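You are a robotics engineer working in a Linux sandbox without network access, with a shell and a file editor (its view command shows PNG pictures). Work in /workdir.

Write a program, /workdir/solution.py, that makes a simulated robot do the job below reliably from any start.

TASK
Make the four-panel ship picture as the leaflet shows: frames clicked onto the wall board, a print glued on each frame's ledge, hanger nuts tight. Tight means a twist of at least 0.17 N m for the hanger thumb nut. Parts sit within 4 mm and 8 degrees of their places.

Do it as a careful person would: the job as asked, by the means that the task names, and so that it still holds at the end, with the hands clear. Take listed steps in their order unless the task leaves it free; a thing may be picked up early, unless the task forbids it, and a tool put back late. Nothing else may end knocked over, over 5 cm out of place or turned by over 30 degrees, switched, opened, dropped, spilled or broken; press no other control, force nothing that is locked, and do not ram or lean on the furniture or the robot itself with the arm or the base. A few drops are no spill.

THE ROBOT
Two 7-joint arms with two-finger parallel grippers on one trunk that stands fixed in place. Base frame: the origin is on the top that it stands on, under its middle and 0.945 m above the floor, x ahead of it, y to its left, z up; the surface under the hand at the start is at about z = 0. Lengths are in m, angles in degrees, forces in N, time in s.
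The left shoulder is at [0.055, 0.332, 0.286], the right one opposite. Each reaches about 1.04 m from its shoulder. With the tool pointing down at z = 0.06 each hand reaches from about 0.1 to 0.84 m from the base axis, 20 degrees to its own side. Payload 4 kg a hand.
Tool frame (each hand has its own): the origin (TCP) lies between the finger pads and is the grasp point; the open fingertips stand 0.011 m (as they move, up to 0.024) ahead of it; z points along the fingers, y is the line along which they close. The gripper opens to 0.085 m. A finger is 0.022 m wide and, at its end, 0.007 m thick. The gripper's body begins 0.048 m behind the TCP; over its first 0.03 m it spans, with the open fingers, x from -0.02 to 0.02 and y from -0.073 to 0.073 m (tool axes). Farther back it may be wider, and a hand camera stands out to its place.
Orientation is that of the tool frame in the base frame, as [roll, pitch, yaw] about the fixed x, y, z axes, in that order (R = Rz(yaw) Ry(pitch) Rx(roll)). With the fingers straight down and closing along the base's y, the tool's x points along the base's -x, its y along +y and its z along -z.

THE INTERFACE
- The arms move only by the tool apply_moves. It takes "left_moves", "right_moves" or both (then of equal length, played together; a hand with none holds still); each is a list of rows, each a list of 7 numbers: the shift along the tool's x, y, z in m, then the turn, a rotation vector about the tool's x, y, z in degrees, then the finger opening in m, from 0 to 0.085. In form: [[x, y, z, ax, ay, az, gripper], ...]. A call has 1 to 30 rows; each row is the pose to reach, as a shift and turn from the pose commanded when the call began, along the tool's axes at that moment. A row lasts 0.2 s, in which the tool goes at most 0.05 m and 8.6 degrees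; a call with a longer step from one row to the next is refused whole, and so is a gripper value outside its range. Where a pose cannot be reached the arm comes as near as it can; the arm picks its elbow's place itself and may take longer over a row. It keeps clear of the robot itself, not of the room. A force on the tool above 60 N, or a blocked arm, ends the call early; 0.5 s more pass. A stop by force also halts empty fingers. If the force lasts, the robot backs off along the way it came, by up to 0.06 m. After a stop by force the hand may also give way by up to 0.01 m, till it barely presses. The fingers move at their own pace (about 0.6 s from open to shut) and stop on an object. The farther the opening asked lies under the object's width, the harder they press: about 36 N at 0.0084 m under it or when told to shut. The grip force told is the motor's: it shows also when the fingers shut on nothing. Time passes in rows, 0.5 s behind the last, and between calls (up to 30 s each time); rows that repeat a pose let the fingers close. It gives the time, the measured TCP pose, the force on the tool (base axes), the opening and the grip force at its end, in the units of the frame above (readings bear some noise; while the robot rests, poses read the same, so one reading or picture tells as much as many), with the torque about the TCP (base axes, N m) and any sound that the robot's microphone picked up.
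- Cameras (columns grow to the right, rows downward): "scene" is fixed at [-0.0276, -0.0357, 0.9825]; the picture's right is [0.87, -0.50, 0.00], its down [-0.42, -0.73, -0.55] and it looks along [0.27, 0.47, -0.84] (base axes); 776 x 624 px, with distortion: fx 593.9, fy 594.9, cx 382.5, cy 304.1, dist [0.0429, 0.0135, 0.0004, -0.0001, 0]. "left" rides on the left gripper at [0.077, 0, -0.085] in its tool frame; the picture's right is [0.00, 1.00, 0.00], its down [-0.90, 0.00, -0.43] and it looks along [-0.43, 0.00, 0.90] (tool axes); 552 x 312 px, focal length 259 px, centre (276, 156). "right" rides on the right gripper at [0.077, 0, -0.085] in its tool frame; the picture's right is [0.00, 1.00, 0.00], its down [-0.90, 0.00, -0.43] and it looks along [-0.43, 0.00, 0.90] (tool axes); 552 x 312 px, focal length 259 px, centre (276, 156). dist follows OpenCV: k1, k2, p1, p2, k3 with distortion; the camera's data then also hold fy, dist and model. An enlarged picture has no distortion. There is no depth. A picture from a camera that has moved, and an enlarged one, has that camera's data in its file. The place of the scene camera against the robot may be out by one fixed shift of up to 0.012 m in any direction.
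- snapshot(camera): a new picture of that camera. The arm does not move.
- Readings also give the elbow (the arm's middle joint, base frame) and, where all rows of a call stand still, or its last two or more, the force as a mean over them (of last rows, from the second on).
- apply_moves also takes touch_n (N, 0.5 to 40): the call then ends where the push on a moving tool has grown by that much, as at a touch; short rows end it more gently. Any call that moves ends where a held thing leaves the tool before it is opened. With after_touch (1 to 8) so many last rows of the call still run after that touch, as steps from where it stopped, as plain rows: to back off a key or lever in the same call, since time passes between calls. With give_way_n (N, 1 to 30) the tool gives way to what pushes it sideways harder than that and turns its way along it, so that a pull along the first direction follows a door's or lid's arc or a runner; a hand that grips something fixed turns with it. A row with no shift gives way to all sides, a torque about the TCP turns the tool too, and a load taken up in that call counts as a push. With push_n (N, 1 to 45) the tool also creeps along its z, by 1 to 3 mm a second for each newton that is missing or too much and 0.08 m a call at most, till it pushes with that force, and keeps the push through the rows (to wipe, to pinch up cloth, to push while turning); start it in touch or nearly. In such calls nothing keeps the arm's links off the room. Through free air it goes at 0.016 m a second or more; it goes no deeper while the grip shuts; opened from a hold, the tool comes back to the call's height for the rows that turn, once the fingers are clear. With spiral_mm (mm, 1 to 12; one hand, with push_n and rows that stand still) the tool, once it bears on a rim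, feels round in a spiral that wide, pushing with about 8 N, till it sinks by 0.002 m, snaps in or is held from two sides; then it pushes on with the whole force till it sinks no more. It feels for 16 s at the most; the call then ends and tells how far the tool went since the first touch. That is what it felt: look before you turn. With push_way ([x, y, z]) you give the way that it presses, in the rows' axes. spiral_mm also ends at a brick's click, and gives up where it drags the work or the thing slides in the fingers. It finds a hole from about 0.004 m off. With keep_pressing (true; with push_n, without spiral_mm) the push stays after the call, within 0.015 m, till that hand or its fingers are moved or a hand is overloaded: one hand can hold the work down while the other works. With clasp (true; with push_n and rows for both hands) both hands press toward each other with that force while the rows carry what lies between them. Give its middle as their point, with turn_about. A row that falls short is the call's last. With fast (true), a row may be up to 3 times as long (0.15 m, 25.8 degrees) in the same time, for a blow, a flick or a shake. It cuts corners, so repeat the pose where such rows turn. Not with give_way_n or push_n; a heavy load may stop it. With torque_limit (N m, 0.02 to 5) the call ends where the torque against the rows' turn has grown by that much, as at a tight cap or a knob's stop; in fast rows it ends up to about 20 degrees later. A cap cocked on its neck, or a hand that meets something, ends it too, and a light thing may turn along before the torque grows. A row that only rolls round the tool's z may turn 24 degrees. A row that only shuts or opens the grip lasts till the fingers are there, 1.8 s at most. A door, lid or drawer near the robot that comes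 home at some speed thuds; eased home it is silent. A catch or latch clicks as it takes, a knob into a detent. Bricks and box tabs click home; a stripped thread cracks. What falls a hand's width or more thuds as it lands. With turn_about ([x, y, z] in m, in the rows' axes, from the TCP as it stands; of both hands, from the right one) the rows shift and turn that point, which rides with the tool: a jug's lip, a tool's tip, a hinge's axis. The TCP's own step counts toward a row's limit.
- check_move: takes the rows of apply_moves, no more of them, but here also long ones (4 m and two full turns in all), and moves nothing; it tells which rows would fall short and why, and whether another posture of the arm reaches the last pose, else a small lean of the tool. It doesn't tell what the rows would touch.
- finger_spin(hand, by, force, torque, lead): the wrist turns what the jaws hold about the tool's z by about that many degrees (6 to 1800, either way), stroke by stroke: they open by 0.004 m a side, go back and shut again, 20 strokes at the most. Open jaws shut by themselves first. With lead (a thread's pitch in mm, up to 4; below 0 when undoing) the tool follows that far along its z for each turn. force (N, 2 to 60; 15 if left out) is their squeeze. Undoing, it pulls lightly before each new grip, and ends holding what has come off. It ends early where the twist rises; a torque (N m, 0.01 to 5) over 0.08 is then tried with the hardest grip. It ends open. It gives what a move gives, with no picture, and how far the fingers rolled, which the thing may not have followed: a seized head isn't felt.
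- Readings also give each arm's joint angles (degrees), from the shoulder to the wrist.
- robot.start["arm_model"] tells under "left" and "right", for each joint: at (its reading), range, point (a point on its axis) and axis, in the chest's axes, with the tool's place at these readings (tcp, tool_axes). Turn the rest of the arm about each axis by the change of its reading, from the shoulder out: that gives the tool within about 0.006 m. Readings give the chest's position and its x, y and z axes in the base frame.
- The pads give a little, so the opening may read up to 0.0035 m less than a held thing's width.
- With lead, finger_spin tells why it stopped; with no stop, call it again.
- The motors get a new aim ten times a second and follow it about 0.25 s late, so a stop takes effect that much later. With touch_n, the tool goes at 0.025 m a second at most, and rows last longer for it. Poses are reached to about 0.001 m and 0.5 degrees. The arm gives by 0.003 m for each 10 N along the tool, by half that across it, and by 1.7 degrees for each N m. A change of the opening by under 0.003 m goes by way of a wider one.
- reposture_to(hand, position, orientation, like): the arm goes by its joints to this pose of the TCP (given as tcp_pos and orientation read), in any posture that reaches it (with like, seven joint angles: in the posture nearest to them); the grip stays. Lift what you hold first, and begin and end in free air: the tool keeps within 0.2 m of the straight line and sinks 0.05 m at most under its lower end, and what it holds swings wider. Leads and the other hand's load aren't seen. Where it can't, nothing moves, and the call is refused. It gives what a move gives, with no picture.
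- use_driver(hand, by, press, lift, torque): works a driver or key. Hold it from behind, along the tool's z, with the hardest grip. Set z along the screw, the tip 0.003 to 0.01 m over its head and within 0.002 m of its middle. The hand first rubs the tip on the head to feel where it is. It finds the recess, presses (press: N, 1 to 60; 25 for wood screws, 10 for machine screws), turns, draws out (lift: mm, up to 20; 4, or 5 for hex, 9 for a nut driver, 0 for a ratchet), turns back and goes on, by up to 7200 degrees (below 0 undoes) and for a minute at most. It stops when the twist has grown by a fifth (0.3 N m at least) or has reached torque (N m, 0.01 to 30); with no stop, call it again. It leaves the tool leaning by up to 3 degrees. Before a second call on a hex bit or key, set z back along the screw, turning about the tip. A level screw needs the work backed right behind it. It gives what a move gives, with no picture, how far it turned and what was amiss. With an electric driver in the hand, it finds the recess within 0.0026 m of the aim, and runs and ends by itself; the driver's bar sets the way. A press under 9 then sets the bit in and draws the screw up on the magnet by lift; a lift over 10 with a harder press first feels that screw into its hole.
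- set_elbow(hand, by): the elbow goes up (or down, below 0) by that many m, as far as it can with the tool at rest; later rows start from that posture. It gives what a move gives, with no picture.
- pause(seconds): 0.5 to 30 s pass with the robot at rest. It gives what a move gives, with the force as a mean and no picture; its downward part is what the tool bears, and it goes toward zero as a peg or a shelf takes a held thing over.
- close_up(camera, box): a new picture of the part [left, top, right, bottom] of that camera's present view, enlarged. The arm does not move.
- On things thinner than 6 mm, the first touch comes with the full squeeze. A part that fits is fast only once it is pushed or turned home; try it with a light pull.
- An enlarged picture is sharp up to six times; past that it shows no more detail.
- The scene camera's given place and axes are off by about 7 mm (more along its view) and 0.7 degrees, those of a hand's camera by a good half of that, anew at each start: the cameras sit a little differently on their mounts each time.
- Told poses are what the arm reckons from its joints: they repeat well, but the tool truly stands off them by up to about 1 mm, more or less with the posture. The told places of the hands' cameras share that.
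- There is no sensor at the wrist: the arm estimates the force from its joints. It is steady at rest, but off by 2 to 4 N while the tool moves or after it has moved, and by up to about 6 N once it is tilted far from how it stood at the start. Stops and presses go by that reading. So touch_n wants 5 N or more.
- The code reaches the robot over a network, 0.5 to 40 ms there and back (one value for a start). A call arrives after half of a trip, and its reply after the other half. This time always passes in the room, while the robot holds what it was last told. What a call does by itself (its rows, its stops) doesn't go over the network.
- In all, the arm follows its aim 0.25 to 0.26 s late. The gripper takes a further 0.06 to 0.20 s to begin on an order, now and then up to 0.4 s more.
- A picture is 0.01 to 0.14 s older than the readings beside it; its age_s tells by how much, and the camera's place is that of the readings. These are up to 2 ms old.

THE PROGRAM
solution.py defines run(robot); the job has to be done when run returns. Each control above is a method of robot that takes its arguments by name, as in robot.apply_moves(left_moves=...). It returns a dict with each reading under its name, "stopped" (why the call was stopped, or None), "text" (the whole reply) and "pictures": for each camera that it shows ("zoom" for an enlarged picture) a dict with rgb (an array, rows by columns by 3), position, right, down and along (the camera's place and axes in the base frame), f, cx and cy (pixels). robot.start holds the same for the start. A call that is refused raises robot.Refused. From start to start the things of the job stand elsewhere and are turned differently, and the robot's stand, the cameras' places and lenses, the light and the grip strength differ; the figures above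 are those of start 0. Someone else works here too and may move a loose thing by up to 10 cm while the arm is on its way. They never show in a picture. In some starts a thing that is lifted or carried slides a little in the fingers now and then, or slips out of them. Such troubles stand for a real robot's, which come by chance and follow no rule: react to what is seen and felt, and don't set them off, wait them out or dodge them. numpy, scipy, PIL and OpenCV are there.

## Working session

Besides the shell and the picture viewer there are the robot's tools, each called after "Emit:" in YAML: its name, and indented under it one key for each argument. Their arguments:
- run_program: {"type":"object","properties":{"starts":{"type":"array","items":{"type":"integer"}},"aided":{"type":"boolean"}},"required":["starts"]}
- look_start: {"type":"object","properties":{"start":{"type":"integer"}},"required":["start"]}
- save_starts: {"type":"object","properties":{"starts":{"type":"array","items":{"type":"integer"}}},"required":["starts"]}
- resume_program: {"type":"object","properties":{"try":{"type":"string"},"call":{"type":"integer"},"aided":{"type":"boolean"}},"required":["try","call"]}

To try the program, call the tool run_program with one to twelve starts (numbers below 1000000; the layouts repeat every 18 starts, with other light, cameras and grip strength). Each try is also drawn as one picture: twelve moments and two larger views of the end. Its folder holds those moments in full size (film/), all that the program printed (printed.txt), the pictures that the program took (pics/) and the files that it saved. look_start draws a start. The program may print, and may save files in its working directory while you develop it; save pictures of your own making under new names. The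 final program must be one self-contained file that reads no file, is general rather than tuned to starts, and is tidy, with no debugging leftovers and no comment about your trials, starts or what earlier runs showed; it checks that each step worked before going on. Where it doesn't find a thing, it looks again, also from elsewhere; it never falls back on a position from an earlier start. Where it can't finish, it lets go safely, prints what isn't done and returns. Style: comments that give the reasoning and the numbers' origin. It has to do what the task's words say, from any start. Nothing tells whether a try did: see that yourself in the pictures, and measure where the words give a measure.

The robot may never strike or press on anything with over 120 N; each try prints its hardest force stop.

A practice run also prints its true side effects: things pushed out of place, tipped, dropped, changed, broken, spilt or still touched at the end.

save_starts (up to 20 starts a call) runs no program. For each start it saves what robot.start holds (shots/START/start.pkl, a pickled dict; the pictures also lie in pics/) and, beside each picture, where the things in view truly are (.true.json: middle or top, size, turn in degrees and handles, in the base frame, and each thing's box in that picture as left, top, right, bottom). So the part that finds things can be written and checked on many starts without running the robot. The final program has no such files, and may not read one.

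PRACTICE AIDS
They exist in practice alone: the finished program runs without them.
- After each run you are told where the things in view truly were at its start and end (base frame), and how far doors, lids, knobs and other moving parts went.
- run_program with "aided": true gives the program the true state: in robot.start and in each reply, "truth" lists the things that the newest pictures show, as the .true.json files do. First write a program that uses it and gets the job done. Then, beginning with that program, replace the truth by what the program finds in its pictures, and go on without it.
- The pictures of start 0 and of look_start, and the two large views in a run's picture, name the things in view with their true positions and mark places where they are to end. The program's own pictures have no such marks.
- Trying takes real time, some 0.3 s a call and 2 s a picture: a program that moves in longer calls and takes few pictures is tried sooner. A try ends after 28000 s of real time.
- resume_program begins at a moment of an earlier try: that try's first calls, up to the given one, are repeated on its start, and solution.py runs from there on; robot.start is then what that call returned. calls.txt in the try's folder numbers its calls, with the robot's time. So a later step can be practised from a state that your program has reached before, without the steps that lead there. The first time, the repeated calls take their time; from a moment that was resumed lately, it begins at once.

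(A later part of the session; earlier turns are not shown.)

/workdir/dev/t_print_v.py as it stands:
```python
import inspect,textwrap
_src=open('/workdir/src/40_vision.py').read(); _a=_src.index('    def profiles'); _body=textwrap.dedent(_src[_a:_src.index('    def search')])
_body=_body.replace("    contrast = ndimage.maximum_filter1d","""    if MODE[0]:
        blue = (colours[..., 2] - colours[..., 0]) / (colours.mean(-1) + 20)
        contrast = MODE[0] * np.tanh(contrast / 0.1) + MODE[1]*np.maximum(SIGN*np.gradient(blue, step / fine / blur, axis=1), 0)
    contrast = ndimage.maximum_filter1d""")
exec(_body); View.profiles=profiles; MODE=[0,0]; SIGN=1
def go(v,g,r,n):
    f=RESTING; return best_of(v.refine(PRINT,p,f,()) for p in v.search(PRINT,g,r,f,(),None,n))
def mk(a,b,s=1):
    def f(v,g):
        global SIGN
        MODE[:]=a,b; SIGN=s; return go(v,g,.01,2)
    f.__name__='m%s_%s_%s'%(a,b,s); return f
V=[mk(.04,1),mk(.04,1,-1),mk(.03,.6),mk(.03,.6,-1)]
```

```bash
cd /workdir && cat src/15_parts.py src/60_move.py
```

```text
# ---------------------------------------------------------------- the parts

def rectangle(width, length, x=0.0, y=0.0):
    return np.array([[-1, -1], [1, -1], [1, 1], [-1, 1]]) * [width / 2, length / 2] + [x, y]


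def circle(diameter, x=0.0, y=0.0, corners=20):
    angle = np.linspace(0, 2 * np.pi, corners, endpoint=False)
    return np.c_[np.cos(angle), np.sin(angle)] * diameter / 2 + [x, y]


def ramp(value, low, high):
    return np.clip((value - low) / (high - low), 0, 1)


class Kind:
    """A sort of thing: its box, its edges and its colour.

    loops are (corners, top, foot), heights over the underside; the first is the outline, the others
    are of another colour; steps are loops within one colour. A hole's corners run clockwise. foot is
    None where only the top edge shows. colour rates pixels by (red - green) and (green - blue), both as parts of the brightness,
    and by the brightness; the bench is (0, 0, 1). The thing looks the same every period degrees.
    """

    def __init__(self, name, size, period=180, colour=None, loops=(), steps=(), rests_at=0.0,
                 faintest=0.02, blur=0.0003):
        self.name, self.size, self.period, self.colour = name, np.array(size), period, colour
        self.loops = loops or [(rectangle(*size[:2]), size[2], 0.0)]
        self.discs = [self.loops[0], *steps]
        self.rests_at = rests_at  # height of its underside as it is laid out
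        self.faintest = faintest  # the least contrast that counts as an edge
        self.blur = blur  # the most that a search may blur it: close edges bear little, grain and pictures need much
        self.radius = norm(self.size[:2]) / 2
        samples = []  # points on the edges; the edge's direction; the way to the side face's other edge
        for corners, top, foot in [*self.loops, *steps]:
            for a, b in zip(corners, np.roll(corners, -1, 0)):
                along = np.r_[b - a, 0] / norm(b - a)
                count = int(norm(b - a) / np.clip(self.radius / 20, 0.0015, 0.005)) + 1
                for part in (np.arange(count) + 1) / (count + 1):
                    for z, other in [(top, top)] if foot is None else [(top, foot), (foot, top)]:
                        samples.append([[*(a + part * (b - a)), z - size[2] / 2], along, UP * (other - z)])
        self.points, self.tangents, self.sides = np.swapaxes(samples, 0, 1)

    def rise(self, pose):
        """How high its middle is over what it lies on; the measure that stands most nearly upright counts."""
        return self.size[np.abs(pose[2, :3]).argmax()] / 2

    def edges(self, eye, focal):
        """Points, directions and worth of the edges seen from eye. The two of a thin side face run together."""
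        sight = eye - self.points
        facing = (np.cross(self.tangents, UP) * sight).sum(1) / norm(sight)
        side = facing * norm(self.sides) * focal / norm(sight)  # its width in pixels
        seen = (side > 0.6) | (self.sides[:, 2] <= 0)
        return self.points[seen], self.tangents[seen], np.where((side > 0.6) & (side < 2.5), 0.25, 1)[seen]


class Knob(Kind):
    """A thing of stacked discs that may be seen from any side; its last loop is the bore."""

    def edges(self, eye, focal):
        sight = self.points + np.arange(0.0005, 0.03, 0.001)[:, None, None] * (eye - self.points) / norm(eye)
        out, up = norm(sight[..., :2]), sight[..., 2] + self.size[2] / 2
        inside = [(out < 0.96 * norm(corners[0])) & (foot < up) & (up < top) for corners, top, foot in self.discs]
        seen = ~np.any(inside, (0, 1))
        return self.points[seen], self.tangents[seen], np.ones(seen.sum())


class Round(Kind):
    """A thing of upright round pieces, each given by its y and the (radius, height) of its corners."""

    def __init__(self, name, size, pieces, colour=None, loops=()):
        super().__init__(name, size, 1, colour, loops, blur=0.01)
        angle = np.radians(np.arange(0, 360, 10))
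        outward = np.c_[np.cos(angle), np.sin(angle), 0 * angle]
        self.skins = []  # grids of points and their normals
        for y, piece in pieces:
            piece, rings = np.array(piece) - [0, size[2] / 2], []
            slopes = np.r_[-np.pi / 2, -np.arctan2(*np.diff(piece, axis=0).T), np.pi / 2]
            for i, corner in enumerate(piece):
                rings += [(*corner, slope) for slope in np.linspace(slopes[i], slopes[i + 1], 4)]
                if i + 1 < len(piece):
                    count = int(norm(piece[i + 1] - corner) / 0.002)
                    rings += [(*p, slopes[i + 1]) for p in np.linspace(corner, piece[i + 1], count + 2)[1:-1]]
            radius, z, slope = np.array(rings).T[:, :, None, None]
            self.skins.append((radius * outward + z * UP + [0, y, 0], np.cos(slope) * outward + np.sin(slope) * UP))

    def edges(self, eye, focal):
        """Its outline is where the skin turns away from the eye."""
        points, tangents = [], []
        for skin, normals in self.skins:
            facing = (normals * (eye - skin)).sum(-1)
            turns = (facing * np.roll(facing, 1, 1) < 0) | (facing * np.vstack([facing[:1], facing[:-1]]) < 0)
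            points.append(skin[turns])
            tangents.append(np.cross(normals[turns], eye - skin[turns]))
        points, tangents = np.vstack(points), np.vstack(tangents)
        sight = points + np.arange(0.005, 0.1, 0.005)[:, None, None] * (eye - points) / norm(eye - points)[:, None]
        inside = (norm(sight[..., :2]) < self.size[0] / 2 - 0.002) & (np.abs(sight[..., 2] + 0.023) < 0.037)
        seen = ~inside.any(0)  # the body hides what lies behind it
        return points[seen], tangents[seen] / norm(tangents[seen])[:, None], np.ones(seen.sum())


def wooden(red, yellow, bright):
    return ramp(red + yellow, 0.1, 0.26)


def brassy(red, yellow, bright):
    return ramp(yellow, 0.22, 0.45)


def printed(red, yellow, bright):
    """The prints are blue all over, but for the red ship."""
    return np.maximum(ramp(-yellow, 0.03, 0.13), ramp(red - yellow, 0.1, 0.3))


# All sizes are measured on the parts; a frame's outline lies under a chamfer of 1.5 mm.
# The board's x runs along its row of frames, its y to the edge
# with the studs; each frame clicks over two clips.
SLOTS = (np.arange(4) - 1.5) * 0.089
SLOT_Y = -0.018
CLIPS = list(itertools.product(SLOTS, (SLOT_Y - 0.0505, SLOT_Y + 0.0505)))
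STUDS = (-0.12, 0.12)
STUD_Y = 0.0905
BOARD = Kind("board", (0.37, 0.2, 0.014), 360, wooden,
             [(rectangle(0.37, 0.2), 0.014, 0.0)] + [(rectangle(0.0443, 0.0183, *at), 0.0197, 0.014) for at in CLIPS],
             faintest=0.035, blur=0.01)  # its grain has faint edges everywhere
FRAME = Kind("frame", (0.073, 0.148, 0.022), 180, lambda red, yellow, bright: ramp(-red - yellow, 0.06, 0.24),
             [(rectangle(0.073, 0.148), 0.0205, 0.0), (rectangle(0.045, 0.12)[::-1], 0.017, 0.0)],
             [(rectangle(0.061, 0.136)[::-1], 0.022, 0.017)])
# On the board, the clips hide the foot of a frame's window.
MOUNTED_FRAME = Kind("frame", FRAME.size, 180, FRAME.colour,
                     [FRAME.loops[0], (*FRAME.loops[1][:2], None)], FRAME.discs[1:])
PRINT = Kind("print", (0.058, 0.133, 0.005), 180, printed, rests_at=0.018, blur=0.01)
PRINT_BACK = Kind("print", PRINT.size, 180, wooden, rests_at=0.01, blur=0.01)  # one that has fallen on its face
HANGER = Kind("hanger", (0.022, 0.052, 0.004), 360, brassy, [(rectangle(0.0214, 0.0514), 0.004, 0.0)] + [
    (circle(d + 0.0002, 0, y)[::-1], 0.004, 0.0) for d, y in ((0.009, 0.017), (0.0075, -0.004), (0.0056, -0.018))])
NUT = Knob("nut", (0.025, 0.025, 0.014), 30, brassy,  # a head on a collar
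           [(circle(0.0252, corners=12), 0.014, 0.004), (circle(0.0065)[::-1], 0.014, 0.0)],
           [(circle(0.0135), 0.004, 0.0)])
BOTTLE = Round("glue bottle", (0.038, 0.038, 0.125),
               [(0, [(0.0165, 0), (0.019, 0.003), (0.019, 0.072), (0.0165, 0.079), (0.011, 0.085)]),
                (0, [(0.0099, 0.0857), (0.0099, 0.0955), (0.0041, 0.1), (0.0015, 0.126)])],
               lambda red, yellow, bright: ramp(-yellow, 0.15, 0.33),  # it is found by its violet cap
               [(circle(0.019), 0.095, None), (circle(0.038), 0.075, 0.0)])
STUD = Round("stud", (0.006, 0.032, 0.016),  # with the pin beside it
             [(0, [(0.003, 0), (0.003, 0.0148), (0.0018, 0.016)]),
              (-0.014, [(0.002, 0), (0.002, 0.003), (0.0012, 0.0038)])])
HANGER_REST = Kind("hanger rest", (0.024, 0.15, 0.01), 180, wooden, blur=0.01)
PRINT_REST = Kind("print rest", (0.082, 0.157, 0.008), 180, wooden)  # the share of its base under one print
LEAFLET = Kind("leaflet", (0.3, 0.42, 0.002), blur=0.01)
LEAFLET_FOOT = Kind("leaflet", (0.03, 0.42, 0.006), 180,  # the white strip along its lower edge
                    lambda red, yellow, bright: ramp(-red - yellow, 0.02, 0.09) * ramp(bright, 0.6, 0.9))
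LEAN = turn("y", -62) @ shift(0.15)  # from the middle of the leaflet's foot to that of its sheet


class Thing:
    """Something on the bench; its pose is that of the middle of its box."""

    def __init__(self, kind, pose, name=None):
        self.kind, self.pose, self.size, self.name = kind, pose, kind.size, name or kind.name
        self.doubtful = kind in (HANGER, PRINT)  # needs a close look; from afar their ends look alike
        self.eyes = []  # where it was looked at from: a look that is repeated is taken from elsewhere
        self.motifs = Counter()  # of a print: how many views showed which
        self.marks = []  # of a print: points of its picture, and their looks, from each close view

    def identify(self, view, votes=1):
        """Names a print after what most views of it have shown, and turns its pose to have y to the sky."""
        if self.kind is PRINT and not self.marks:
            motif, self.pose = view.motif(self.pose)
            self.motifs[motif] += votes
            self.name = self.motifs.most_common(1)[0][0]

    def learn(self, view):
        if self.kind is PRINT and len(self.marks) < 3:
            self.marks.append(view.marks(self.pose))

    @property
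    def traceable(self):
        return self.kind is PRINT and bool(self.marks)

    @property
    def foot(self):
        return self.pose[2, 3] - self.kind.rise(self.pose)

    @property
    def top(self):
        return self.pose[2, 3] + self.kind.rise(self.pose)


# ---------------------------------------------------------------- taking things and putting them down

# width is the thing's, wide the opening before, shut the one asked for: the pads press with 4 N for each
# mm of the difference. poses are the tool's choices in the thing's frame. Only a final grip can mount it.
Grip = namedtuple("Grip", "width wide shut poses costs final")
Plan = namedtuple("Plan", "cost arm grip pose joints", defaults=(np.inf, None, None, None, None))
TILT_COST = 0.02  # for each degree squared; a plain move across the bench costs about 10
REGRIP_COST = 25


def pinch(kind, widths, tips, bearings, spots, most_tilt, final=True, cost=0):
    """Grips from above, with the fingertips that high over the thing's underside.

    Close to the arm's foot and far from it the hand has to tilt about the line that it closes along.
    Then the lower corners of its 22 mm wide fingertips take that height, and move toward the spot.
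    """
    poses, costs = [], []
    for bearing, spot, tilt in itertools.product(bearings, spots, range(-most_tilt, most_tilt + 1, 12)):
        lean = np.sin(np.radians(tilt))
        poses.append(shift(0, spot, tips - kind.size[2] / 2) @ turn("z", bearing)
                     @ shift(-0.016 * lean, 0, 0.011 * abs(lean)) @ turn("y", tilt) @ shift(z=tip_ahead(widths[0])) @ DOWN)
        costs.append(cost + TILT_COST * tilt ** 2 + 200 * abs(spot) * final)
    return Grip(*widths, np.array(poses), np.array(costs), final)


def round_about(widths, ways, short, cost):
    """Grips on a round thing that has fallen over, from all round its axis, stopping that far short of it.

    A way is the hand's angle to that axis, and its roll.
    """
    poses = np.concatenate([SPINS @ turn("y", angle) @ flat(0, 0, short, roll) @ DOWN for angle, roll in ways])
    return Grip(*widths, poses, np.full(len(poses), cost), False)


def from_below(grip):
    """The same grips for a thing that lies upside down."""
    return grip._replace(poses=DOWN @ grip.poses, final=False)


ACROSS, ALONG = (90, 270), (0, 180)
SIDE = shift(z=-0.0025) @ turn("y", 60) @ DOWN  # the bottle's body, with the wrist well over the bench
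SPINS = turn("z", range(0, 360, 15))
NUT_GRIP = pinch(NUT, (0.024, 0.038, 0.0), 0.003, range(15, 360, 30), (0,), 48)
GRIPS = {
    # Frames take the hardest grip, which clicks them home; a far one is first drawn near by an end wall.
    FRAME: [pinch(FRAME, (0.073, 0.082, 0.0), 0.011, ACROSS, (0, 0.02, -0.02), 36),
            pinch(FRAME, (0.014, 0.04, 0.0), 0.004, ALONG, (0.067, -0.067), 24, False)],
    # Prints and hangers are thin: the fingertips go nearly to their undersides, or past them on the print rest.
    PRINT: [pinch(PRINT, (0.058, 0.07, 0.054), -0.007, ACROSS, (0, 0.025, -0.025), 24),
            pinch(PRINT, (0.058, 0.07, 0.054), 0.0004, ACROSS, (0, 0.025, -0.025), 36, cost=15)],
    HANGER: [pinch(HANGER, (0.022, 0.036, 0.0), 0.0004, ACROSS, (0, 0.01, -0.01), 48),
             pinch(HANGER, (0.052, 0.066, 0.046), 0.0004, ALONG, (0,), 48, False)],
    NUT: [NUT_GRIP, from_below(NUT_GRIP),
          round_about((0.024, 0.038, 0.0), itertools.product((50, 70, 90, 110, 130), (0, 180)), 0.018, 50)],  # on edge
    # Where the bottle lies, the fingers cannot reach as far round it, and the camera may have to face its foot.
    # Where it has rolled against something, they just reach past its widest part.
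    BOTTLE: [Grip(0.038, 0.07, 0.0325, SPINS @ SIDE, np.zeros(len(SPINS)), True),
             round_about((0.038, 0.06, 0.0325), ((60, 0), (45, 0), (75, 0), (75, 180)), 0.01, 15),
             round_about((0.038, 0.045, 0.0325), itertools.product((75, 90, 105), (0, 180)), 0.016, 60)],
    PRINT_BACK: [pinch(PRINT, (0.058, 0.07, 0.054), 0.0004, ACROSS, (0.045, -0.045), 48)],
}


class Mover:
    """Takes things up, carries them and puts them down, with whichever arm does it best."""

    def __init__(self, robot):
        self.room = Room()
        self.arms = [Arm(robot, side, self.room) for side in ("left", "right")]
        self.scout = Scout(self.room)
        self.fitted = {}  # the parts that are on the board, and their poses in its frame
        self.origins = {}  # for each kind, where a thing of it was first taken up

    def choose(self, kind, near, name=None):
        """The loose thing of that kind and name that lies nearest to a pose."""
        def loose(things, name=None):
            return [t for t in things if t.kind.name == kind.name and t not in self.fitted and name in (None, t.name)]

        lost = loose(self.scout.lost, name)
        for thing in loose(self.room.things):
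            if thing.doubtful:
                self.scout.seek(thing)
        for thing in lost + [Thing(kind, shift(*near[:2, 3], kind.size[2] / 2))]:
            if not loose(self.room.things, name):
                self.scout.seek(thing)
        if not loose(self.room.things, name):
            for thing in loose(self.room.things):  # it may go by a wrong name: all are looked at afresh
                thing.doubtful, thing.marks, thing.motifs = True, [], Counter()
            raise Trouble("the %s is not to be found" % (name or kind.name))
        return min(loose(self.room.things, name), key=lambda t: gap(t.pose, near))

    def landings(self, arm, thing, grip, pose, targets):
        """Costs, and joints over each target, for a thing that is held with the tool at that pose in its frame."""
        tools = np.asarray(targets) @ pose
        skip = self.room.under(thing, targets[0]) + list(self.fitted) + [arm.other]
        return arm.postures(np.stack([LIFT @ tools, tools, tools @ BACK], 1), grip.wide, skip=skip)

    def plan(self, thing, pose, targets, final=True, arms=None):
        """The cheapest way to take the thing from that pose to one of the targets."""
        options, best = [], Plan()
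        for arm, grip in itertools.product(arms or self.arms, GRIPS[thing.kind]):
            if grip.final or not final:
                tools, under = pose @ grip.poses, self.room.under(thing, pose)
                costs, joints = arm.postures(np.stack([tools @ BACK, tools, LIFT @ tools], 1), grip.wide,
                                             skip=under + [arm.other])
                costs += grip.costs + arm.other.cost_of_parking
                tips = fingertips(tools, grip.wide, grip.width)
                room = [tips[..., 2]] + [to_box(tips, t.pose, t.size) for t in under if t is not thing]
                costs[np.min(room, (0, 2)) < -0.0015] = np.inf
                options += [Plan(cost, arm, grip, *rest) for cost, *rest in zip(costs, grip.poses, joints)]
        for option in sorted(options, key=lambda option: option.cost):
            if option.cost >= best.cost:
                break
            cost = option.cost + self.landings(option.arm, thing, option.grip, option.pose, targets)[0].min()
            best = option._replace(cost=cost) if cost < best.cost else best
        return best

    def spots(self, thing, *near):
        """Free places on the bench, each with the poses that the thing can have there; nearest first.

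        They lie among the job's things, since nothing is known of the bench beyond them.
        """
        others = [t for t in self.room.things if t is not thing]
        hull = cv2.convexHull(np.float32([pose[:2, 3] for pose in self.scout.extent]))
        corners = np.c_[thing.kind.loops[0][0], np.zeros(len(thing.kind.loops[0][0]))]
        outline = np.vstack([corners + part * (np.roll(corners, 1, 0) - corners) for part in np.arange(0, 1, 0.2)])
        turns = turn("z", range(0, max(thing.kind.period, 30), 30))
        places = [shift(x, self.scout.middle + y, thing.size[2] / 2)
                  for x in np.arange(0, 0.6, 0.02) for y in np.arange(-0.6, 0.6, 0.02)]
        spots = []
        for place in sorted(places, key=lambda place: sum(gap(place, pose) for pose in near)):
            # A hand points straight down from 0.24 to 0.73 from its arm's foot.
            reach = min(gap(place, shift(*arm.chain.foot)) for arm in self.arms)
            if (0.26 < reach < 0.68 and cv2.pointPolygonTest(hull, tuple(place[:2, 3]), False) > 0
                    and all(gap(place, spot[0]) > 0.08 for spot in spots) and len(spots) < 10):
                points = np.array([carry(place @ each, np.vstack([outline, outline / 2])) for each in turns])
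                free = np.min([to_box(points, t.pose, t.size) for t in others] + [self.room.distance(points, [thing])], (0, 2))
                if free.max() > 0.025:
                    spots.append(place @ turns[free > 0.02])
        return spots

    def reach_for(self, thing, plan):
        """Brings the open fingers round the thing as planned, after two looks on the way down."""
        arm, matches = plan.arm, []
        if not np.isfinite(plan.cost):
            raise OutOfReach("the %s is out of reach" % thing.name)
        thing.doubtful = True
        arm.other.park()
        arm.grip(plan.grip.wide)
        arm.travel(plan.joints)
        for back, reach in ((BACK, 0.01), (shift(z=-0.03), 0.002))[:1 if thing.kind is BOTTLE else 2]:
            arm.line(thing.pose @ plan.pose @ back)
            view = arm.picture(thing.kind, thing.pose)
            found, pose, share, _ = view.locate(thing, thing.pose, reach, RESTING, self.room.over(thing, thing.pose))
            if share < SURE or gap(pose, thing.pose) > 0.015:
                raise Trouble("the %s is not where it was" % thing.name)
            matches += found
            thing.pose = Scout.settle(thing, matches, adjust(matches, pose, LOOSE))
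            thing.learn(view)
        if arm.creep(thing.pose @ plan.pose) > 0.002:
            raise Trouble("the fingers met something by the %s" % thing.name)

    def pick(self, thing, plan):
        arm, grip = plan.arm, plan.grip
        self.reach_for(thing, plan)
        arm.grip(grip.shut)
        if not arm.holds(grip):
            raise Trouble("the %s is not between the fingers" % thing.name)
        self.room.things.remove(thing)
        self.origins.setdefault(thing.kind, thing.pose)
        arm.held, arm.hold, thing.pose = thing, grip, inverse(arm.pose) @ thing.pose
        thing.pose[1, 3] = inverse(plan.pose)[1, 3]  # the fingers centre it
        arm.lift()
        return arm

    def carry_to(self, arm, targets):
        """Takes the held thing over the handiest of the targets; gives the number of that one."""
        costs, joints = self.landings(arm, arm.held, arm.hold, inverse(arm.held.pose), targets)
        if not np.isfinite(costs.min()):
            raise Trouble("the %s cannot be brought to its place in this grip" % arm.held.name)
        arm.travel(joints[costs.argmin()])
        return costs.argmin()

    def release(self, arm, opening):
        thing, arm.held = arm.held, None
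        thing.pose = arm.pose @ thing.pose
        self.room.things.append(thing)
        arm.grip(opening)

    def set_down(self, arm, targets):
        """Puts the held thing down at the handiest of the targets; gives the number of that one."""
        thing, chosen = arm.held, self.carry_to(arm, targets)
        arm.creep(shift(z=-0.02) @ targets[chosen] @ inverse(thing.pose))
        self.release(arm, arm.hold.wide)
        thing.pose, thing.doubtful = targets[chosen], False
        arm.back_off()
        return chosen

    def put_aside(self, arm):
        spots = self.spots(arm.held, arm.pose, shift(*arm.chain.foot))
        if not spots:
            raise Trouble("there is no room for the %s" % arm.held.name)
        self.set_down(arm, np.concatenate(spots))

    def make_ready(self, thing, targets):
        """The plan that brings the thing to a target. It is first moved to a free spot, if that is handier."""
        plan = self.plan(thing, thing.pose, targets)
        for spot in self.spots(thing, thing.pose, targets[0]) if plan.cost > 2 * REGRIP_COST else ():
            onward = np.array([self.plan(thing, pose, targets).cost for pose in spot])
            spot = spot[onward < min(onward.min() + 10, REGRIP_COST * 2)]
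            first = self.plan(thing, thing.pose, spot, False) if len(spot) else Plan()
            if first.cost + onward.min() < plan.cost:
                self.set_down(self.pick(thing, first), spot)
                plan = self.plan(thing, thing.pose, targets)
                break
        if not np.isfinite(plan.cost):
            raise OutOfReach("the %s is out of reach" % thing.name)
        return plan
```

```bash
cd /workdir && sed -i 's/^V=.*/V=[mk(.04,1)]/' dev/t_print_v.py && time OMP_NUM_THREADS=1 python3 dev/t_print.py; cat src/50_scout.py
```

```text
m0.04_1_1 rms [1.3, 1.84] bad 14 of 348 share [0.4  0.51 0.69 0.9 ]
038_start161 260 [7.69, 0.67, 0.39]
040_start0 270 [8.24, 0.61, 0.39]
040_start161 269 [8.14, 0.69, 0.39]
040_start178 285 [7.87, 0.56, 0.33]
040_start182 265 [3.96, 0.4, 0.32]


# ---------------------------------------------------------------- finding things

SIGHT = shift(0.077, 0, -0.085) @ turn("y", -15.5)  # a line of sight that passes well over the fingertips
SUPPORTS = np.array([0, 0.01, 0.014, 0.018, 0.036])  # bench, hanger rest, board, print rest, frames on the board
SURE = 0.55  # share of its edges by which a thing counts as seen; wrong fits stay under a half
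CLEAR = 0.7  # the same for the board, whose long edges also fit when it is shifted
# A thing that has fallen may lean on another, and a nut may stand on edge. A fit makes up for 8 degrees or so.
TILTS = {FRAME: (10, 22), PRINT: (10, 22), HANGER: (18, 36), NUT: (20, 40, 65, 90),
         PRINT_BACK: (10, 22), BOTTLE: (15, 30)}
CAP = 0.031  # from the bottle's middle to that of its cap
PRINTS = ["rock print", "bow print", "stern print", "wave print"]  # the leaflet's row, studs on top


class Scout:
    """Keeps the room's picture of the bench true, by the hand cameras."""

    def __init__(self, room):
        self.room = room
        self.middle = 0.0  # of the job, along the bench
        self.sheet = []  # the leaflet, once it is seen: it hides things and shows pictures of others
        self.extent = []  # where the job's things were first seen
        self.lost = []  # things that were looked for in vain
        self.tints = {arm: [] for arm in room.arms}

    def look(self, point, distance, arms=None, bearings=None, lean=0, shun=()):
        """Takes a camera to see the point from about that far, but not from the places to shun.

        Gives its arm and bearing.
        """
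        bearings = range(0, 360, 30) if bearings is None else bearings
        choices = list(itertools.product((distance, 0.7 * distance + 0.11), bearings, range(-30, 31, 15)))
        sights = np.array([shift(*point) @ turn("z", b) @ turn("y", t) @ shift(z=d) for d, b, t in choices])
        line = point + np.linspace(0.3, 1, 8)[:, None, None] * (sights[:, :3, 3] - point)
        tall = [t for t in self.room.things if gap(t.pose, shift(*point)) < 0.02]
        hidden = (self.room.distance(line, tall) < 0.005).any(0) & (self.room.leaflet is not None)
        extra = [5 * (d != distance) + 0.4 * abs(t - lean) for d, _, t in choices] + 30 * hidden
        for place in shun:
            extra += 25 * (np.cos(np.radians(22)) * norm(sights[:, :3, 3] - point) * norm(place - point)
                           < (sights[:, :3, 3] - point) @ (place - point)) * (norm(place - point) < 1.5 * distance)
        options = []
        for arm in arms or [arm for arm in self.room.arms if arm.held is None]:
            cost, joints = arm.postures((sights @ DOWN @ inverse(SIGHT))[:, None], arm.opening, skip=[arm.other])
            cost += extra + arm.other.cost_of_parking
            options.append((cost.min(), arm, joints[cost.argmin()], choices[cost.argmin()][1]))
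        cost, arm, joints, bearing = min(options, key=lambda option: option[0])
        if not np.isfinite(cost):
            raise Trouble("no camera gets a view of (%.2f, %.2f)" % (point[0], point[1]))
        arm.other.park()
        arm.travel(joints)
        return arm, bearing

    def overview(self, x, y, arms=None, bearings=(90, 270)):
        """A wide view in a list, or none if the place is out of reach. Its long side runs across the bench."""
        try:
            arm, _ = self.look(np.array([x, y, 0]), 0.5, arms, bearings)
        except Trouble:
            return []
        view = arm.picture()
        self.tints[arm].append(view.bench_colour())
        arm.tint = np.median(self.tints[arm], 0)
        return [view]

    def sweep(self, x, offsets):
        return [view for offset in offsets for view in self.overview(x, self.middle + offset)]

    def find(self, kind, views, masks, count):
        """The things of a kind that the views show most clearly, none of them in or behind the masks."""
        seen, found = [], []
        for view in views:
            for contrast, pose in view.candidates(kind, masks + self.sheet)[:count + 2]:
                _, pose, share, _ = view.locate(Thing(kind, pose), pose, 0.004, SLIDING)
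                if contrast * share > 0.3:
                    seen.append((contrast * share, view, pose))
        for _, view, pose in sorted(seen, key=lambda s: -s[0]):
            same = [t for t in found if to_box(pose[:3, 3], t.pose, 1.6 * t.size) <= 0]
            if not same:
                found.append(Thing(kind, pose))
                found[-1].identify(view)
            elif gap(same[0].pose, pose) < 0.01:
                same[0].identify(view)
        return found[:count]

    def find_leaflet(self, views, board):
        """The leaflet stands behind the board. Its foot gives the distance, its sides the rest."""
        strips = [(contrast, pose) for view in views for contrast, pose in view.candidates(LEAFLET_FOOT, [board])
                  if 0.05 < pose[0, 3] - board.pose[0, 3] < 0.3 and abs(pose[1, 3] - board.pose[1, 3]) < 0.15
                  and abs(wrap(yaw_of(pose), 180)) < 15]
        if not strips:
            return
        pose = max(strips, key=lambda strip: strip[0])[1]
        foot = flat(*pose[:3, 3] * [1, 1, 0], wrap(yaw_of(pose), 180))
        foot = foot @ shift(-0.015, carry(inverse(foot), board.pose[:3, 3])[1])
        # Few views show both sides, so all are added up: in 3 mm steps along the sheet, how much of an edge runs up it.
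        along, up = np.meshgrid(np.arange(-110, 111) * 0.003, np.linspace(-0.14, 0.14, 29))
        points = carry(foot @ LEAN, np.dstack([up, along, 0 * up]))
        shown = np.array([view.shows(points) for view in views])
        bright = np.log([view.colours(points)[2] for view in views])
        # The sheet is whiter than what shows beside it.
        rise = (np.tanh(np.gradient(bright, axis=2) / 0.05) * shown).sum((0, 1)) / (shown.sum((0, 1)) + 10)
        rise = ndimage.gaussian_filter1d(rise, 1)
        foot = foot @ shift(0, along[0, 70 + (rise[:-140] - rise[140:]).argmax()])
        self.room.leaflet, self.sheet = foot, [Thing(LEAFLET, foot @ LEAN)]

    def take_stock(self, views):
        """Lists all things anew, the large ones first: the smaller are not looked for in these."""
        things = self.find(BOARD, views, [], 1)
        if not things:
            raise Trouble("the wall board is not to be seen")
        self.find_leaflet(views, things[0])
        for kind, count in ((PRINT, 4), (FRAME, 4), (BOTTLE, 1), (HANGER, 2), (NUT, 2)):
            things += self.find(kind, views, things, count)
        things += [Thing(PRINT_REST, t.pose @ shift(z=-0.0165)) for t in things if t.kind is PRINT]
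        things += self.find(HANGER_REST, views, [t for t in things if t.kind is not HANGER], 1)
        self.room.things = things

    def calibrate(self, arm):
        """Finds how the camera truly sits, from views of the large things from near and far, all round."""
        large = [t for t in self.room.things if t.kind in (BOARD, PRINT, FRAME)]
        target = min(large, key=lambda t: norm(t.pose[:3, 3] - arm.chain.foot) - 0.25 * (t.kind is BOARD))
        views, used = self.overview(*target.pose[:2, 3], [arm], None), []
        for distance, lean in ((0.3, -15), (0.2, 0), (0.26, 15), (0.2, -15)):
            fresh = [b for b in range(0, 360, 30) if all(abs(wrap(b - u)) > 50 for u in used)]
            try:
                used.append(self.look(target.pose[:3, 3], distance, [arm], fresh, lean)[1])
                views.append(arm.picture())
            except Trouble:
                continue
        self.fit_mount(arm, views, large)
        return views[:1]

    @staticmethod
    def fit_mount(arm, views, large):
        """Unknown are the mount, off by some 5 mm and half a degree, and the things, which lie level."""
        for reach in (0.016, 0.006, 0.003):
            groups = []
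            for thing in large:
                enough = 150 if thing.kind is not PRINT else 70  # points: half of its edges
                shown = [v for v in views if len(v.edges(thing.kind, thing.pose, ())[0]) > enough]
                fits = [v.match(thing.kind, thing.pose, reach) for v in shown]
                matches = [fit.matches[0] for fit in fits if fit.share > 0.65 and gap(fit.pose, thing.pose) < 1.5 * reach]
                if len(matches) > 2:
                    groups.append((thing, matches))
            if not groups:
                raise Trouble("the %s camera could not be calibrated" % arm.side)
            spread = np.array([[0.005] * 3 + [0.28] * 3] + [[0.01, 0.01, 0.0007, 0.1, 0.1, 5]] * len(groups))

            def errors(steps):
                mount, *moves = (nudge(step) for step in steps.reshape(-1, 6) * spread)
                return np.concatenate([steps] + [match.errors(thing.pose @ move, mount)
                                                 for (thing, matches), move in zip(groups, moves) for match in matches])

            steps = least_squares(errors, np.zeros(spread.size), loss="soft_l1", ftol=1e-4).x.reshape(-1, 6) * spread
            arm.mount = nudge(steps[0])
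            for (thing, _), step in zip(groups, steps[1:]):
                thing.pose = thing.pose @ nudge(step * (SLIDING > 0))

    def survey(self, scene):
        """Looks the bench over. The scene camera is aimed at the job, which tells where to begin."""
        self.middle = (scene["position"] - scene["along"] * scene["position"][2] / scene["along"][2])[1]
        views = []
        for offset in (0, -0.3, 0.3):
            views += self.overview(0.27, self.middle + offset)
            boards = self.find(BOARD, views, [], 1)
            if boards:
                self.middle = boards[0].pose[1, 3]
                break
        # The arms go no lower till the bottle is known: it alone stands high enough to be knocked.
        for x, offsets in ((0.27, (0.22, 0.44, -0.22, -0.44)), (0.38, (-0.33, 0, 0.33)), (0.16, (0.33, 0, -0.33))):
            views += self.sweep(x, offsets)
            self.take_stock(views)
            if any(thing.kind is BOTTLE for thing in self.room.things):
                break
        for arm in sorted(self.room.arms, key=lambda arm: -np.abs(arm.joints - arm.home).max()):
            views += self.calibrate(arm)
        self.take_stock(views)
        self.extent = [thing.pose for thing in self.room.things]

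    @staticmethod
    def settle(thing, matches, pose):
        """A thing that seems nearly level and at the height of a support lies on it; sight is less exact.

        It is good to 3 mm in height, but glare can double that: the support that the thing had is preferred.
        """
        off = np.abs(SUPPORTS - max(pose[2, 3] - thing.size[2] / 2, 0)) - 0.003 * (np.abs(SUPPORTS - thing.foot) < 0.001)
        if off.min() < 0.003 and tilt_of(pose) < (3.5 if thing.kind.radius > 0.05 else 6 if len(matches) > 1 else 9):
            return adjust(matches, flat(*pose[:2, 3], SUPPORTS[off.argmin()] + thing.size[2] / 2, yaw_of(pose)), SLIDING)
        return pose

    def close_view(self, thing, shun):
        arm, _ = self.look(thing.pose[:3, 3], max(0.2, 1.9 * thing.kind.radius), shun=shun)
        return arm.picture(thing.kind, thing.pose)

    def fit(self, thing, view, pose, reach, freedom):
        """A Fit in one view; it is worth the less if other things hide more than half of the edges there."""
        fit = view.locate(thing, pose, reach, freedom, self.room.over(thing, pose))
        shown = sum(len(match.points) for match in fit.matches)
        part = min(2 * shown / max(len(view.edges(thing.kind, fit.pose, ())[0]), 1), 1)
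        return fit._replace(share=fit.share * part, merit=fit.merit * part)

    @staticmethod
    def stances(thing, view, tilts, supports):
        """Poses that the thing may have where the view shows it, tilted any way, its lowest corner on a support."""
        middle, kind = thing.pose[:3, 3], thing.kind
        lies = shift(*-middle) @ (thing.pose if kind is BOTTLE else level(thing.pose))
        for tilt, support, half_turn in itertools.product(tilts, supports, (0, 180) if kind is HANGER else (0,)):
            for bearing in range(0, 360, 45) if tilt else (0,):
                pose = turn("z", bearing) @ turn("x", tilt) @ turn("z", half_turn - bearing) @ lies
                rise = support - carry(pose, kind.points)[:, 2].min() - middle[2]
                yield shift(*middle + (view.eye - middle) * rise / (view.eye - middle)[2]) @ pose

    def cross_check(self, thing, views, pose):
        """The Fit in two views at once, where a wrong height or tilt cannot hold."""
        for reach, freedom in ((0.008, LOOSE), (0.002, LOOSE), (0.001, RESTING / 5)):
            fits = [self.fit(thing, view, pose, reach, freedom) for view in views]
            matches = [match for fit in fits for match in fit.matches]
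            pose = adjust(matches, pose, LOOSE)
        return Fit(matches, pose, min(fit.share for fit in fits), sum(fit.merit for fit in fits))

    def inspect(self, thing):
        """Whether a close look finds the thing near its last place, however it lies; takes its pose if so.

        Unless it clearly lies level at the height that it had, it takes a second look from aside.
        """
        try:
            view = self.close_view(thing, thing.eyes[-2:] if thing.doubtful else ())
            thing.eyes.append(view.eye)
            level_on = [thing.foot] if thing.traceable else [thing.foot, *SUPPORTS[np.abs(SUPPORTS - thing.foot) > 0.003]]
            fits = [self.fit(thing, view, pose, 0.01, RESTING) for pose in self.stances(thing, view, [0], level_on)]
            fit = best_of(fits)
            if fit.share > 0.35 and not thing.traceable and (fit.share < CLEAR or abs(fit.pose - thing.pose)[2, 3] > 0.002):
                if fit.share < 0.85 and thing.kind in TILTS:
                    leaning = self.stances(Thing(thing.kind, fit.pose), view, TILTS[thing.kind], (0.004, 0.022))
                    fits += [self.fit(thing, view, pose, 0.008, LOOSE) for pose in leaning]
                views = [view, self.close_view(Thing(thing.kind, fit.pose), [view.eye])]
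                fits.sort(key=lambda fit: -fit.merit)
                fit = best_of(self.cross_check(thing, views, fit.pose) for fit in fits[:5] if fit.matches)
        except Trouble:
            return False
        if fit.share < SURE or not -0.005 < fit.pose[2, 3] - thing.kind.rise(fit.pose) < 0.06:
            return False
        thing.pose, thing.doubtful = self.settle(thing, fit.matches, fit.pose), False
        thing.identify(view, 3)
        thing.learn(view)
        return True

    @staticmethod
    def bottle_at(view, pose):
        """Fit of the bottle whose cap shows where it would at that pose: it may stand, or lie any way round."""
        sight = carry(pose, [0, 0, CAP]) - view.eye
        cap = view.eye + sight * (0.035 - view.eye[2]) / sight[2]  # between lying on the bench and on the frames
        lying = shift(*cap) @ turn("z", range(0, 360, 10)) @ turn("y", 90) @ shift(z=-CAP)
        return best_of(view.locate(Thing(BOTTLE, each), each, 0.01) for each in [pose, *lying])

    def hints(self, view, thing, others):
        """(kind, pose) wherever the view may show the thing.

        It may have come to lie on other things, so only those that look like it are left out.
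        """
        kind = PRINT if thing.kind is PRINT_BACK else thing.kind
        colour = printed if kind is BOTTLE else kind.colour
        poses = [pose for _, pose in view.candidates(kind, [t for t in others if t.kind.colour is colour] + self.sheet)]
        if kind is BOTTLE:
            poses = [fit.pose for fit in (self.bottle_at(view, pose) for pose in poses[:3]) if fit.share > 0.4]
        hints = [(kind, pose) for pose in poses[:3]]
        # A print's back is as brown as the board and the rests; it is told where a good part of it juts out.
        for _, pose in view.candidates(PRINT_BACK, self.sheet) if kind is PRINT else ():
            outline = carry(pose, PRINT.points)
            out = np.min([to_box(outline, t.pose, t.size * [1, 1, 10]) for t in others if t.kind.colour is wooden], 0)
            if gap(pose, thing.pose) < 0.25 and (out > 0.015).mean() > 0.25:
                hints.append((PRINT_BACK, pose))
        return hints

    def seek(self, thing):
        """Makes sure of a thing's place; one that is not there is looked for nearby, then all over.

        Tells whether it was found. If not, it keeps its last pose and counts as lost.
        """
        self.lost = [t for t in self.lost if t is not thing]
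        others = [t for t in self.room.things if t is not thing]
        self.room.things, last, tried = others + [thing], (thing.kind, thing.pose), []
        if self.inspect(thing):
            return True
        places = [(*thing.pose[:2, 3], bearings) for bearings in (None, (0, 180))]
        places += sorted(((x, self.middle + y, (90, 270)) for x in (0.36, 0.17) for y in np.linspace(-0.55, 0.55, 6)),
                         key=lambda place: gap(shift(*place[:2]), thing.pose))
        for x, y, bearings in places:
            for view in self.overview(x, y, None, bearings):
                for kind, pose in self.hints(view, thing, others):
                    if sum(gap(pose, each) < 0.015 for each in tried) < 2:
                        tried.append(pose)
                        thing.kind, thing.pose = kind, pose
                        if self.inspect(thing):
                            return True
                        thing.kind, thing.pose = last
        self.room.things = others
        self.lost.append(thing)
        return False
real	0m9.192s
user	0m16.585s
sys	0m0.854s
```

```bash
cd /workdir && cat dev/k.py | head -60; cat dev/kk.py; for r in 038_start161:260 040_start0:270 040_start161:269 040_start178:285 040_start182:265; do d=${r%:*}; n=${r#*:}; grep -a -A2 "^#$n " runs/$d/log.txt | cut -c1-220; done
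```

```text
# k.py run n n n : show logged views with the kind's model drawn where it was expected
exec(open('/workdir/dev/data.py').read())
d=glob.glob('/workdir/runs/%s*'%sys.argv[1])[0]; ims=[]
NAMES={k.name:k for k in(BOARD,FRAME,PRINT,HANGER,NUT,BOTTLE)}
def view(d,n):
    k=loadk('%s/k%04d_v.pkl'%(d,n)); a=FA(None); a.mount=k['mount']; a.tint=k['tint']; a.opening=k['opening']; a.held=None; v=View(k['pic'],a); v.k=k; return v
if __name__=='__main__':
    for n in sys.argv[2:]:
        v=view(d,int(n.strip('p'))); ims.append(draw(v,NAMES[v.k['kind']],v.k['pose'],sc=700/v.rgb.shape[1]) if v.k['kind'] and 'p' not in n else cv2.resize(v.rgb,None,fx=700/v.rgb.shape[1],fy=700/v.rgb.shape[1],interpolation=cv2.INTER_CUBIC))
    show(ims,cols=2)
# kk.py name run:n run:n ... : views (gamma) with true pose drawn; suffix p = plain
import sys; A=sys.argv[1:]; sys.argv=['','035']
exec(open('/workdir/dev/k.py').read().split("if __name__")[0])
for a in A[1:]:
    r,n=a.split(':'); v=view(glob.glob('/workdir/runs/%s*'%r)[0],int(n.strip('pg'))); v.rgb=255*(v.rgb/255)**.6; sc=760/v.rgb.shape[1]
    if 'p' in n: ims.append(cv2.resize(v.rgb,None,fx=sc,fy=sc,interpolation=cv2.INTER_CUBIC)); continue
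    c=[u for u in v.k['truth'] if A[0] in u['name']]; p=v.k['pose'] if v.k['pose'] is not None else v.tool
    u=min(c,key=lambda u:norm(u['centre']-p[:3,3])); kind=KIND[u['name']]; P=p if 'g' in n else tpose(u)
    if kind is BOARD: P[2,3]=.007
    ims.append(draw(v,kind,P,sc=sc))
show(ims,cols=2)
```

```bash
cd /workdir && OMP_NUM_THREADS=1 python3 dev/kk.py print 038_start161:260 040_start0:270 040_start178:285 040_start182:265; grep -a -B2 -A2 "#285" runs/040_start178/log.txt | cut -c1-220; grep -a -B2 -A2 "#270" runs/040_start0/log.txt | cut -c1-220
```

```text
  #283 close_up right
  #284 r t=589 repost dq=1  p=[399.8, 140.2, 122.3] f=[0.8, -1.8, 1.0] w=70.4 gf=0.0 tz=-0.03 q=[61, 42, 1, 83, 16, 50, 110] 
  #285 close_up right
    ~inspect rock print from [401, 140, 20] True | vs truth [-1.4, -0.7, -0.5] yaw -0.5 tilt 0/0
  #286 r t=596 repost dq=2  p=[532.9, -344.5, 377.5] f=[1.0, 1.0, 0.7] w=70.4 gf=0.0 tz=-0.13 q=[1, 12, 4, 82, 0, 73, 99] 
  #268 close_up right
  #269 r t=570 repost dq=0  p=[481.4, 125.2, 121.7] f=[0.9, 0.8, -0.8] w=71.0 gf=0.0 tz=0.08 q=[49, 43, 0, 81, 7, 43, 156] 
  #270 close_up right
    ~inspect rock print from [484, 130, 20] True | vs truth [4.0, 0.1, -0.5] yaw -0.1 tilt 0/0
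    ~seek wave print [0.315, 0.045, 0.02]
```

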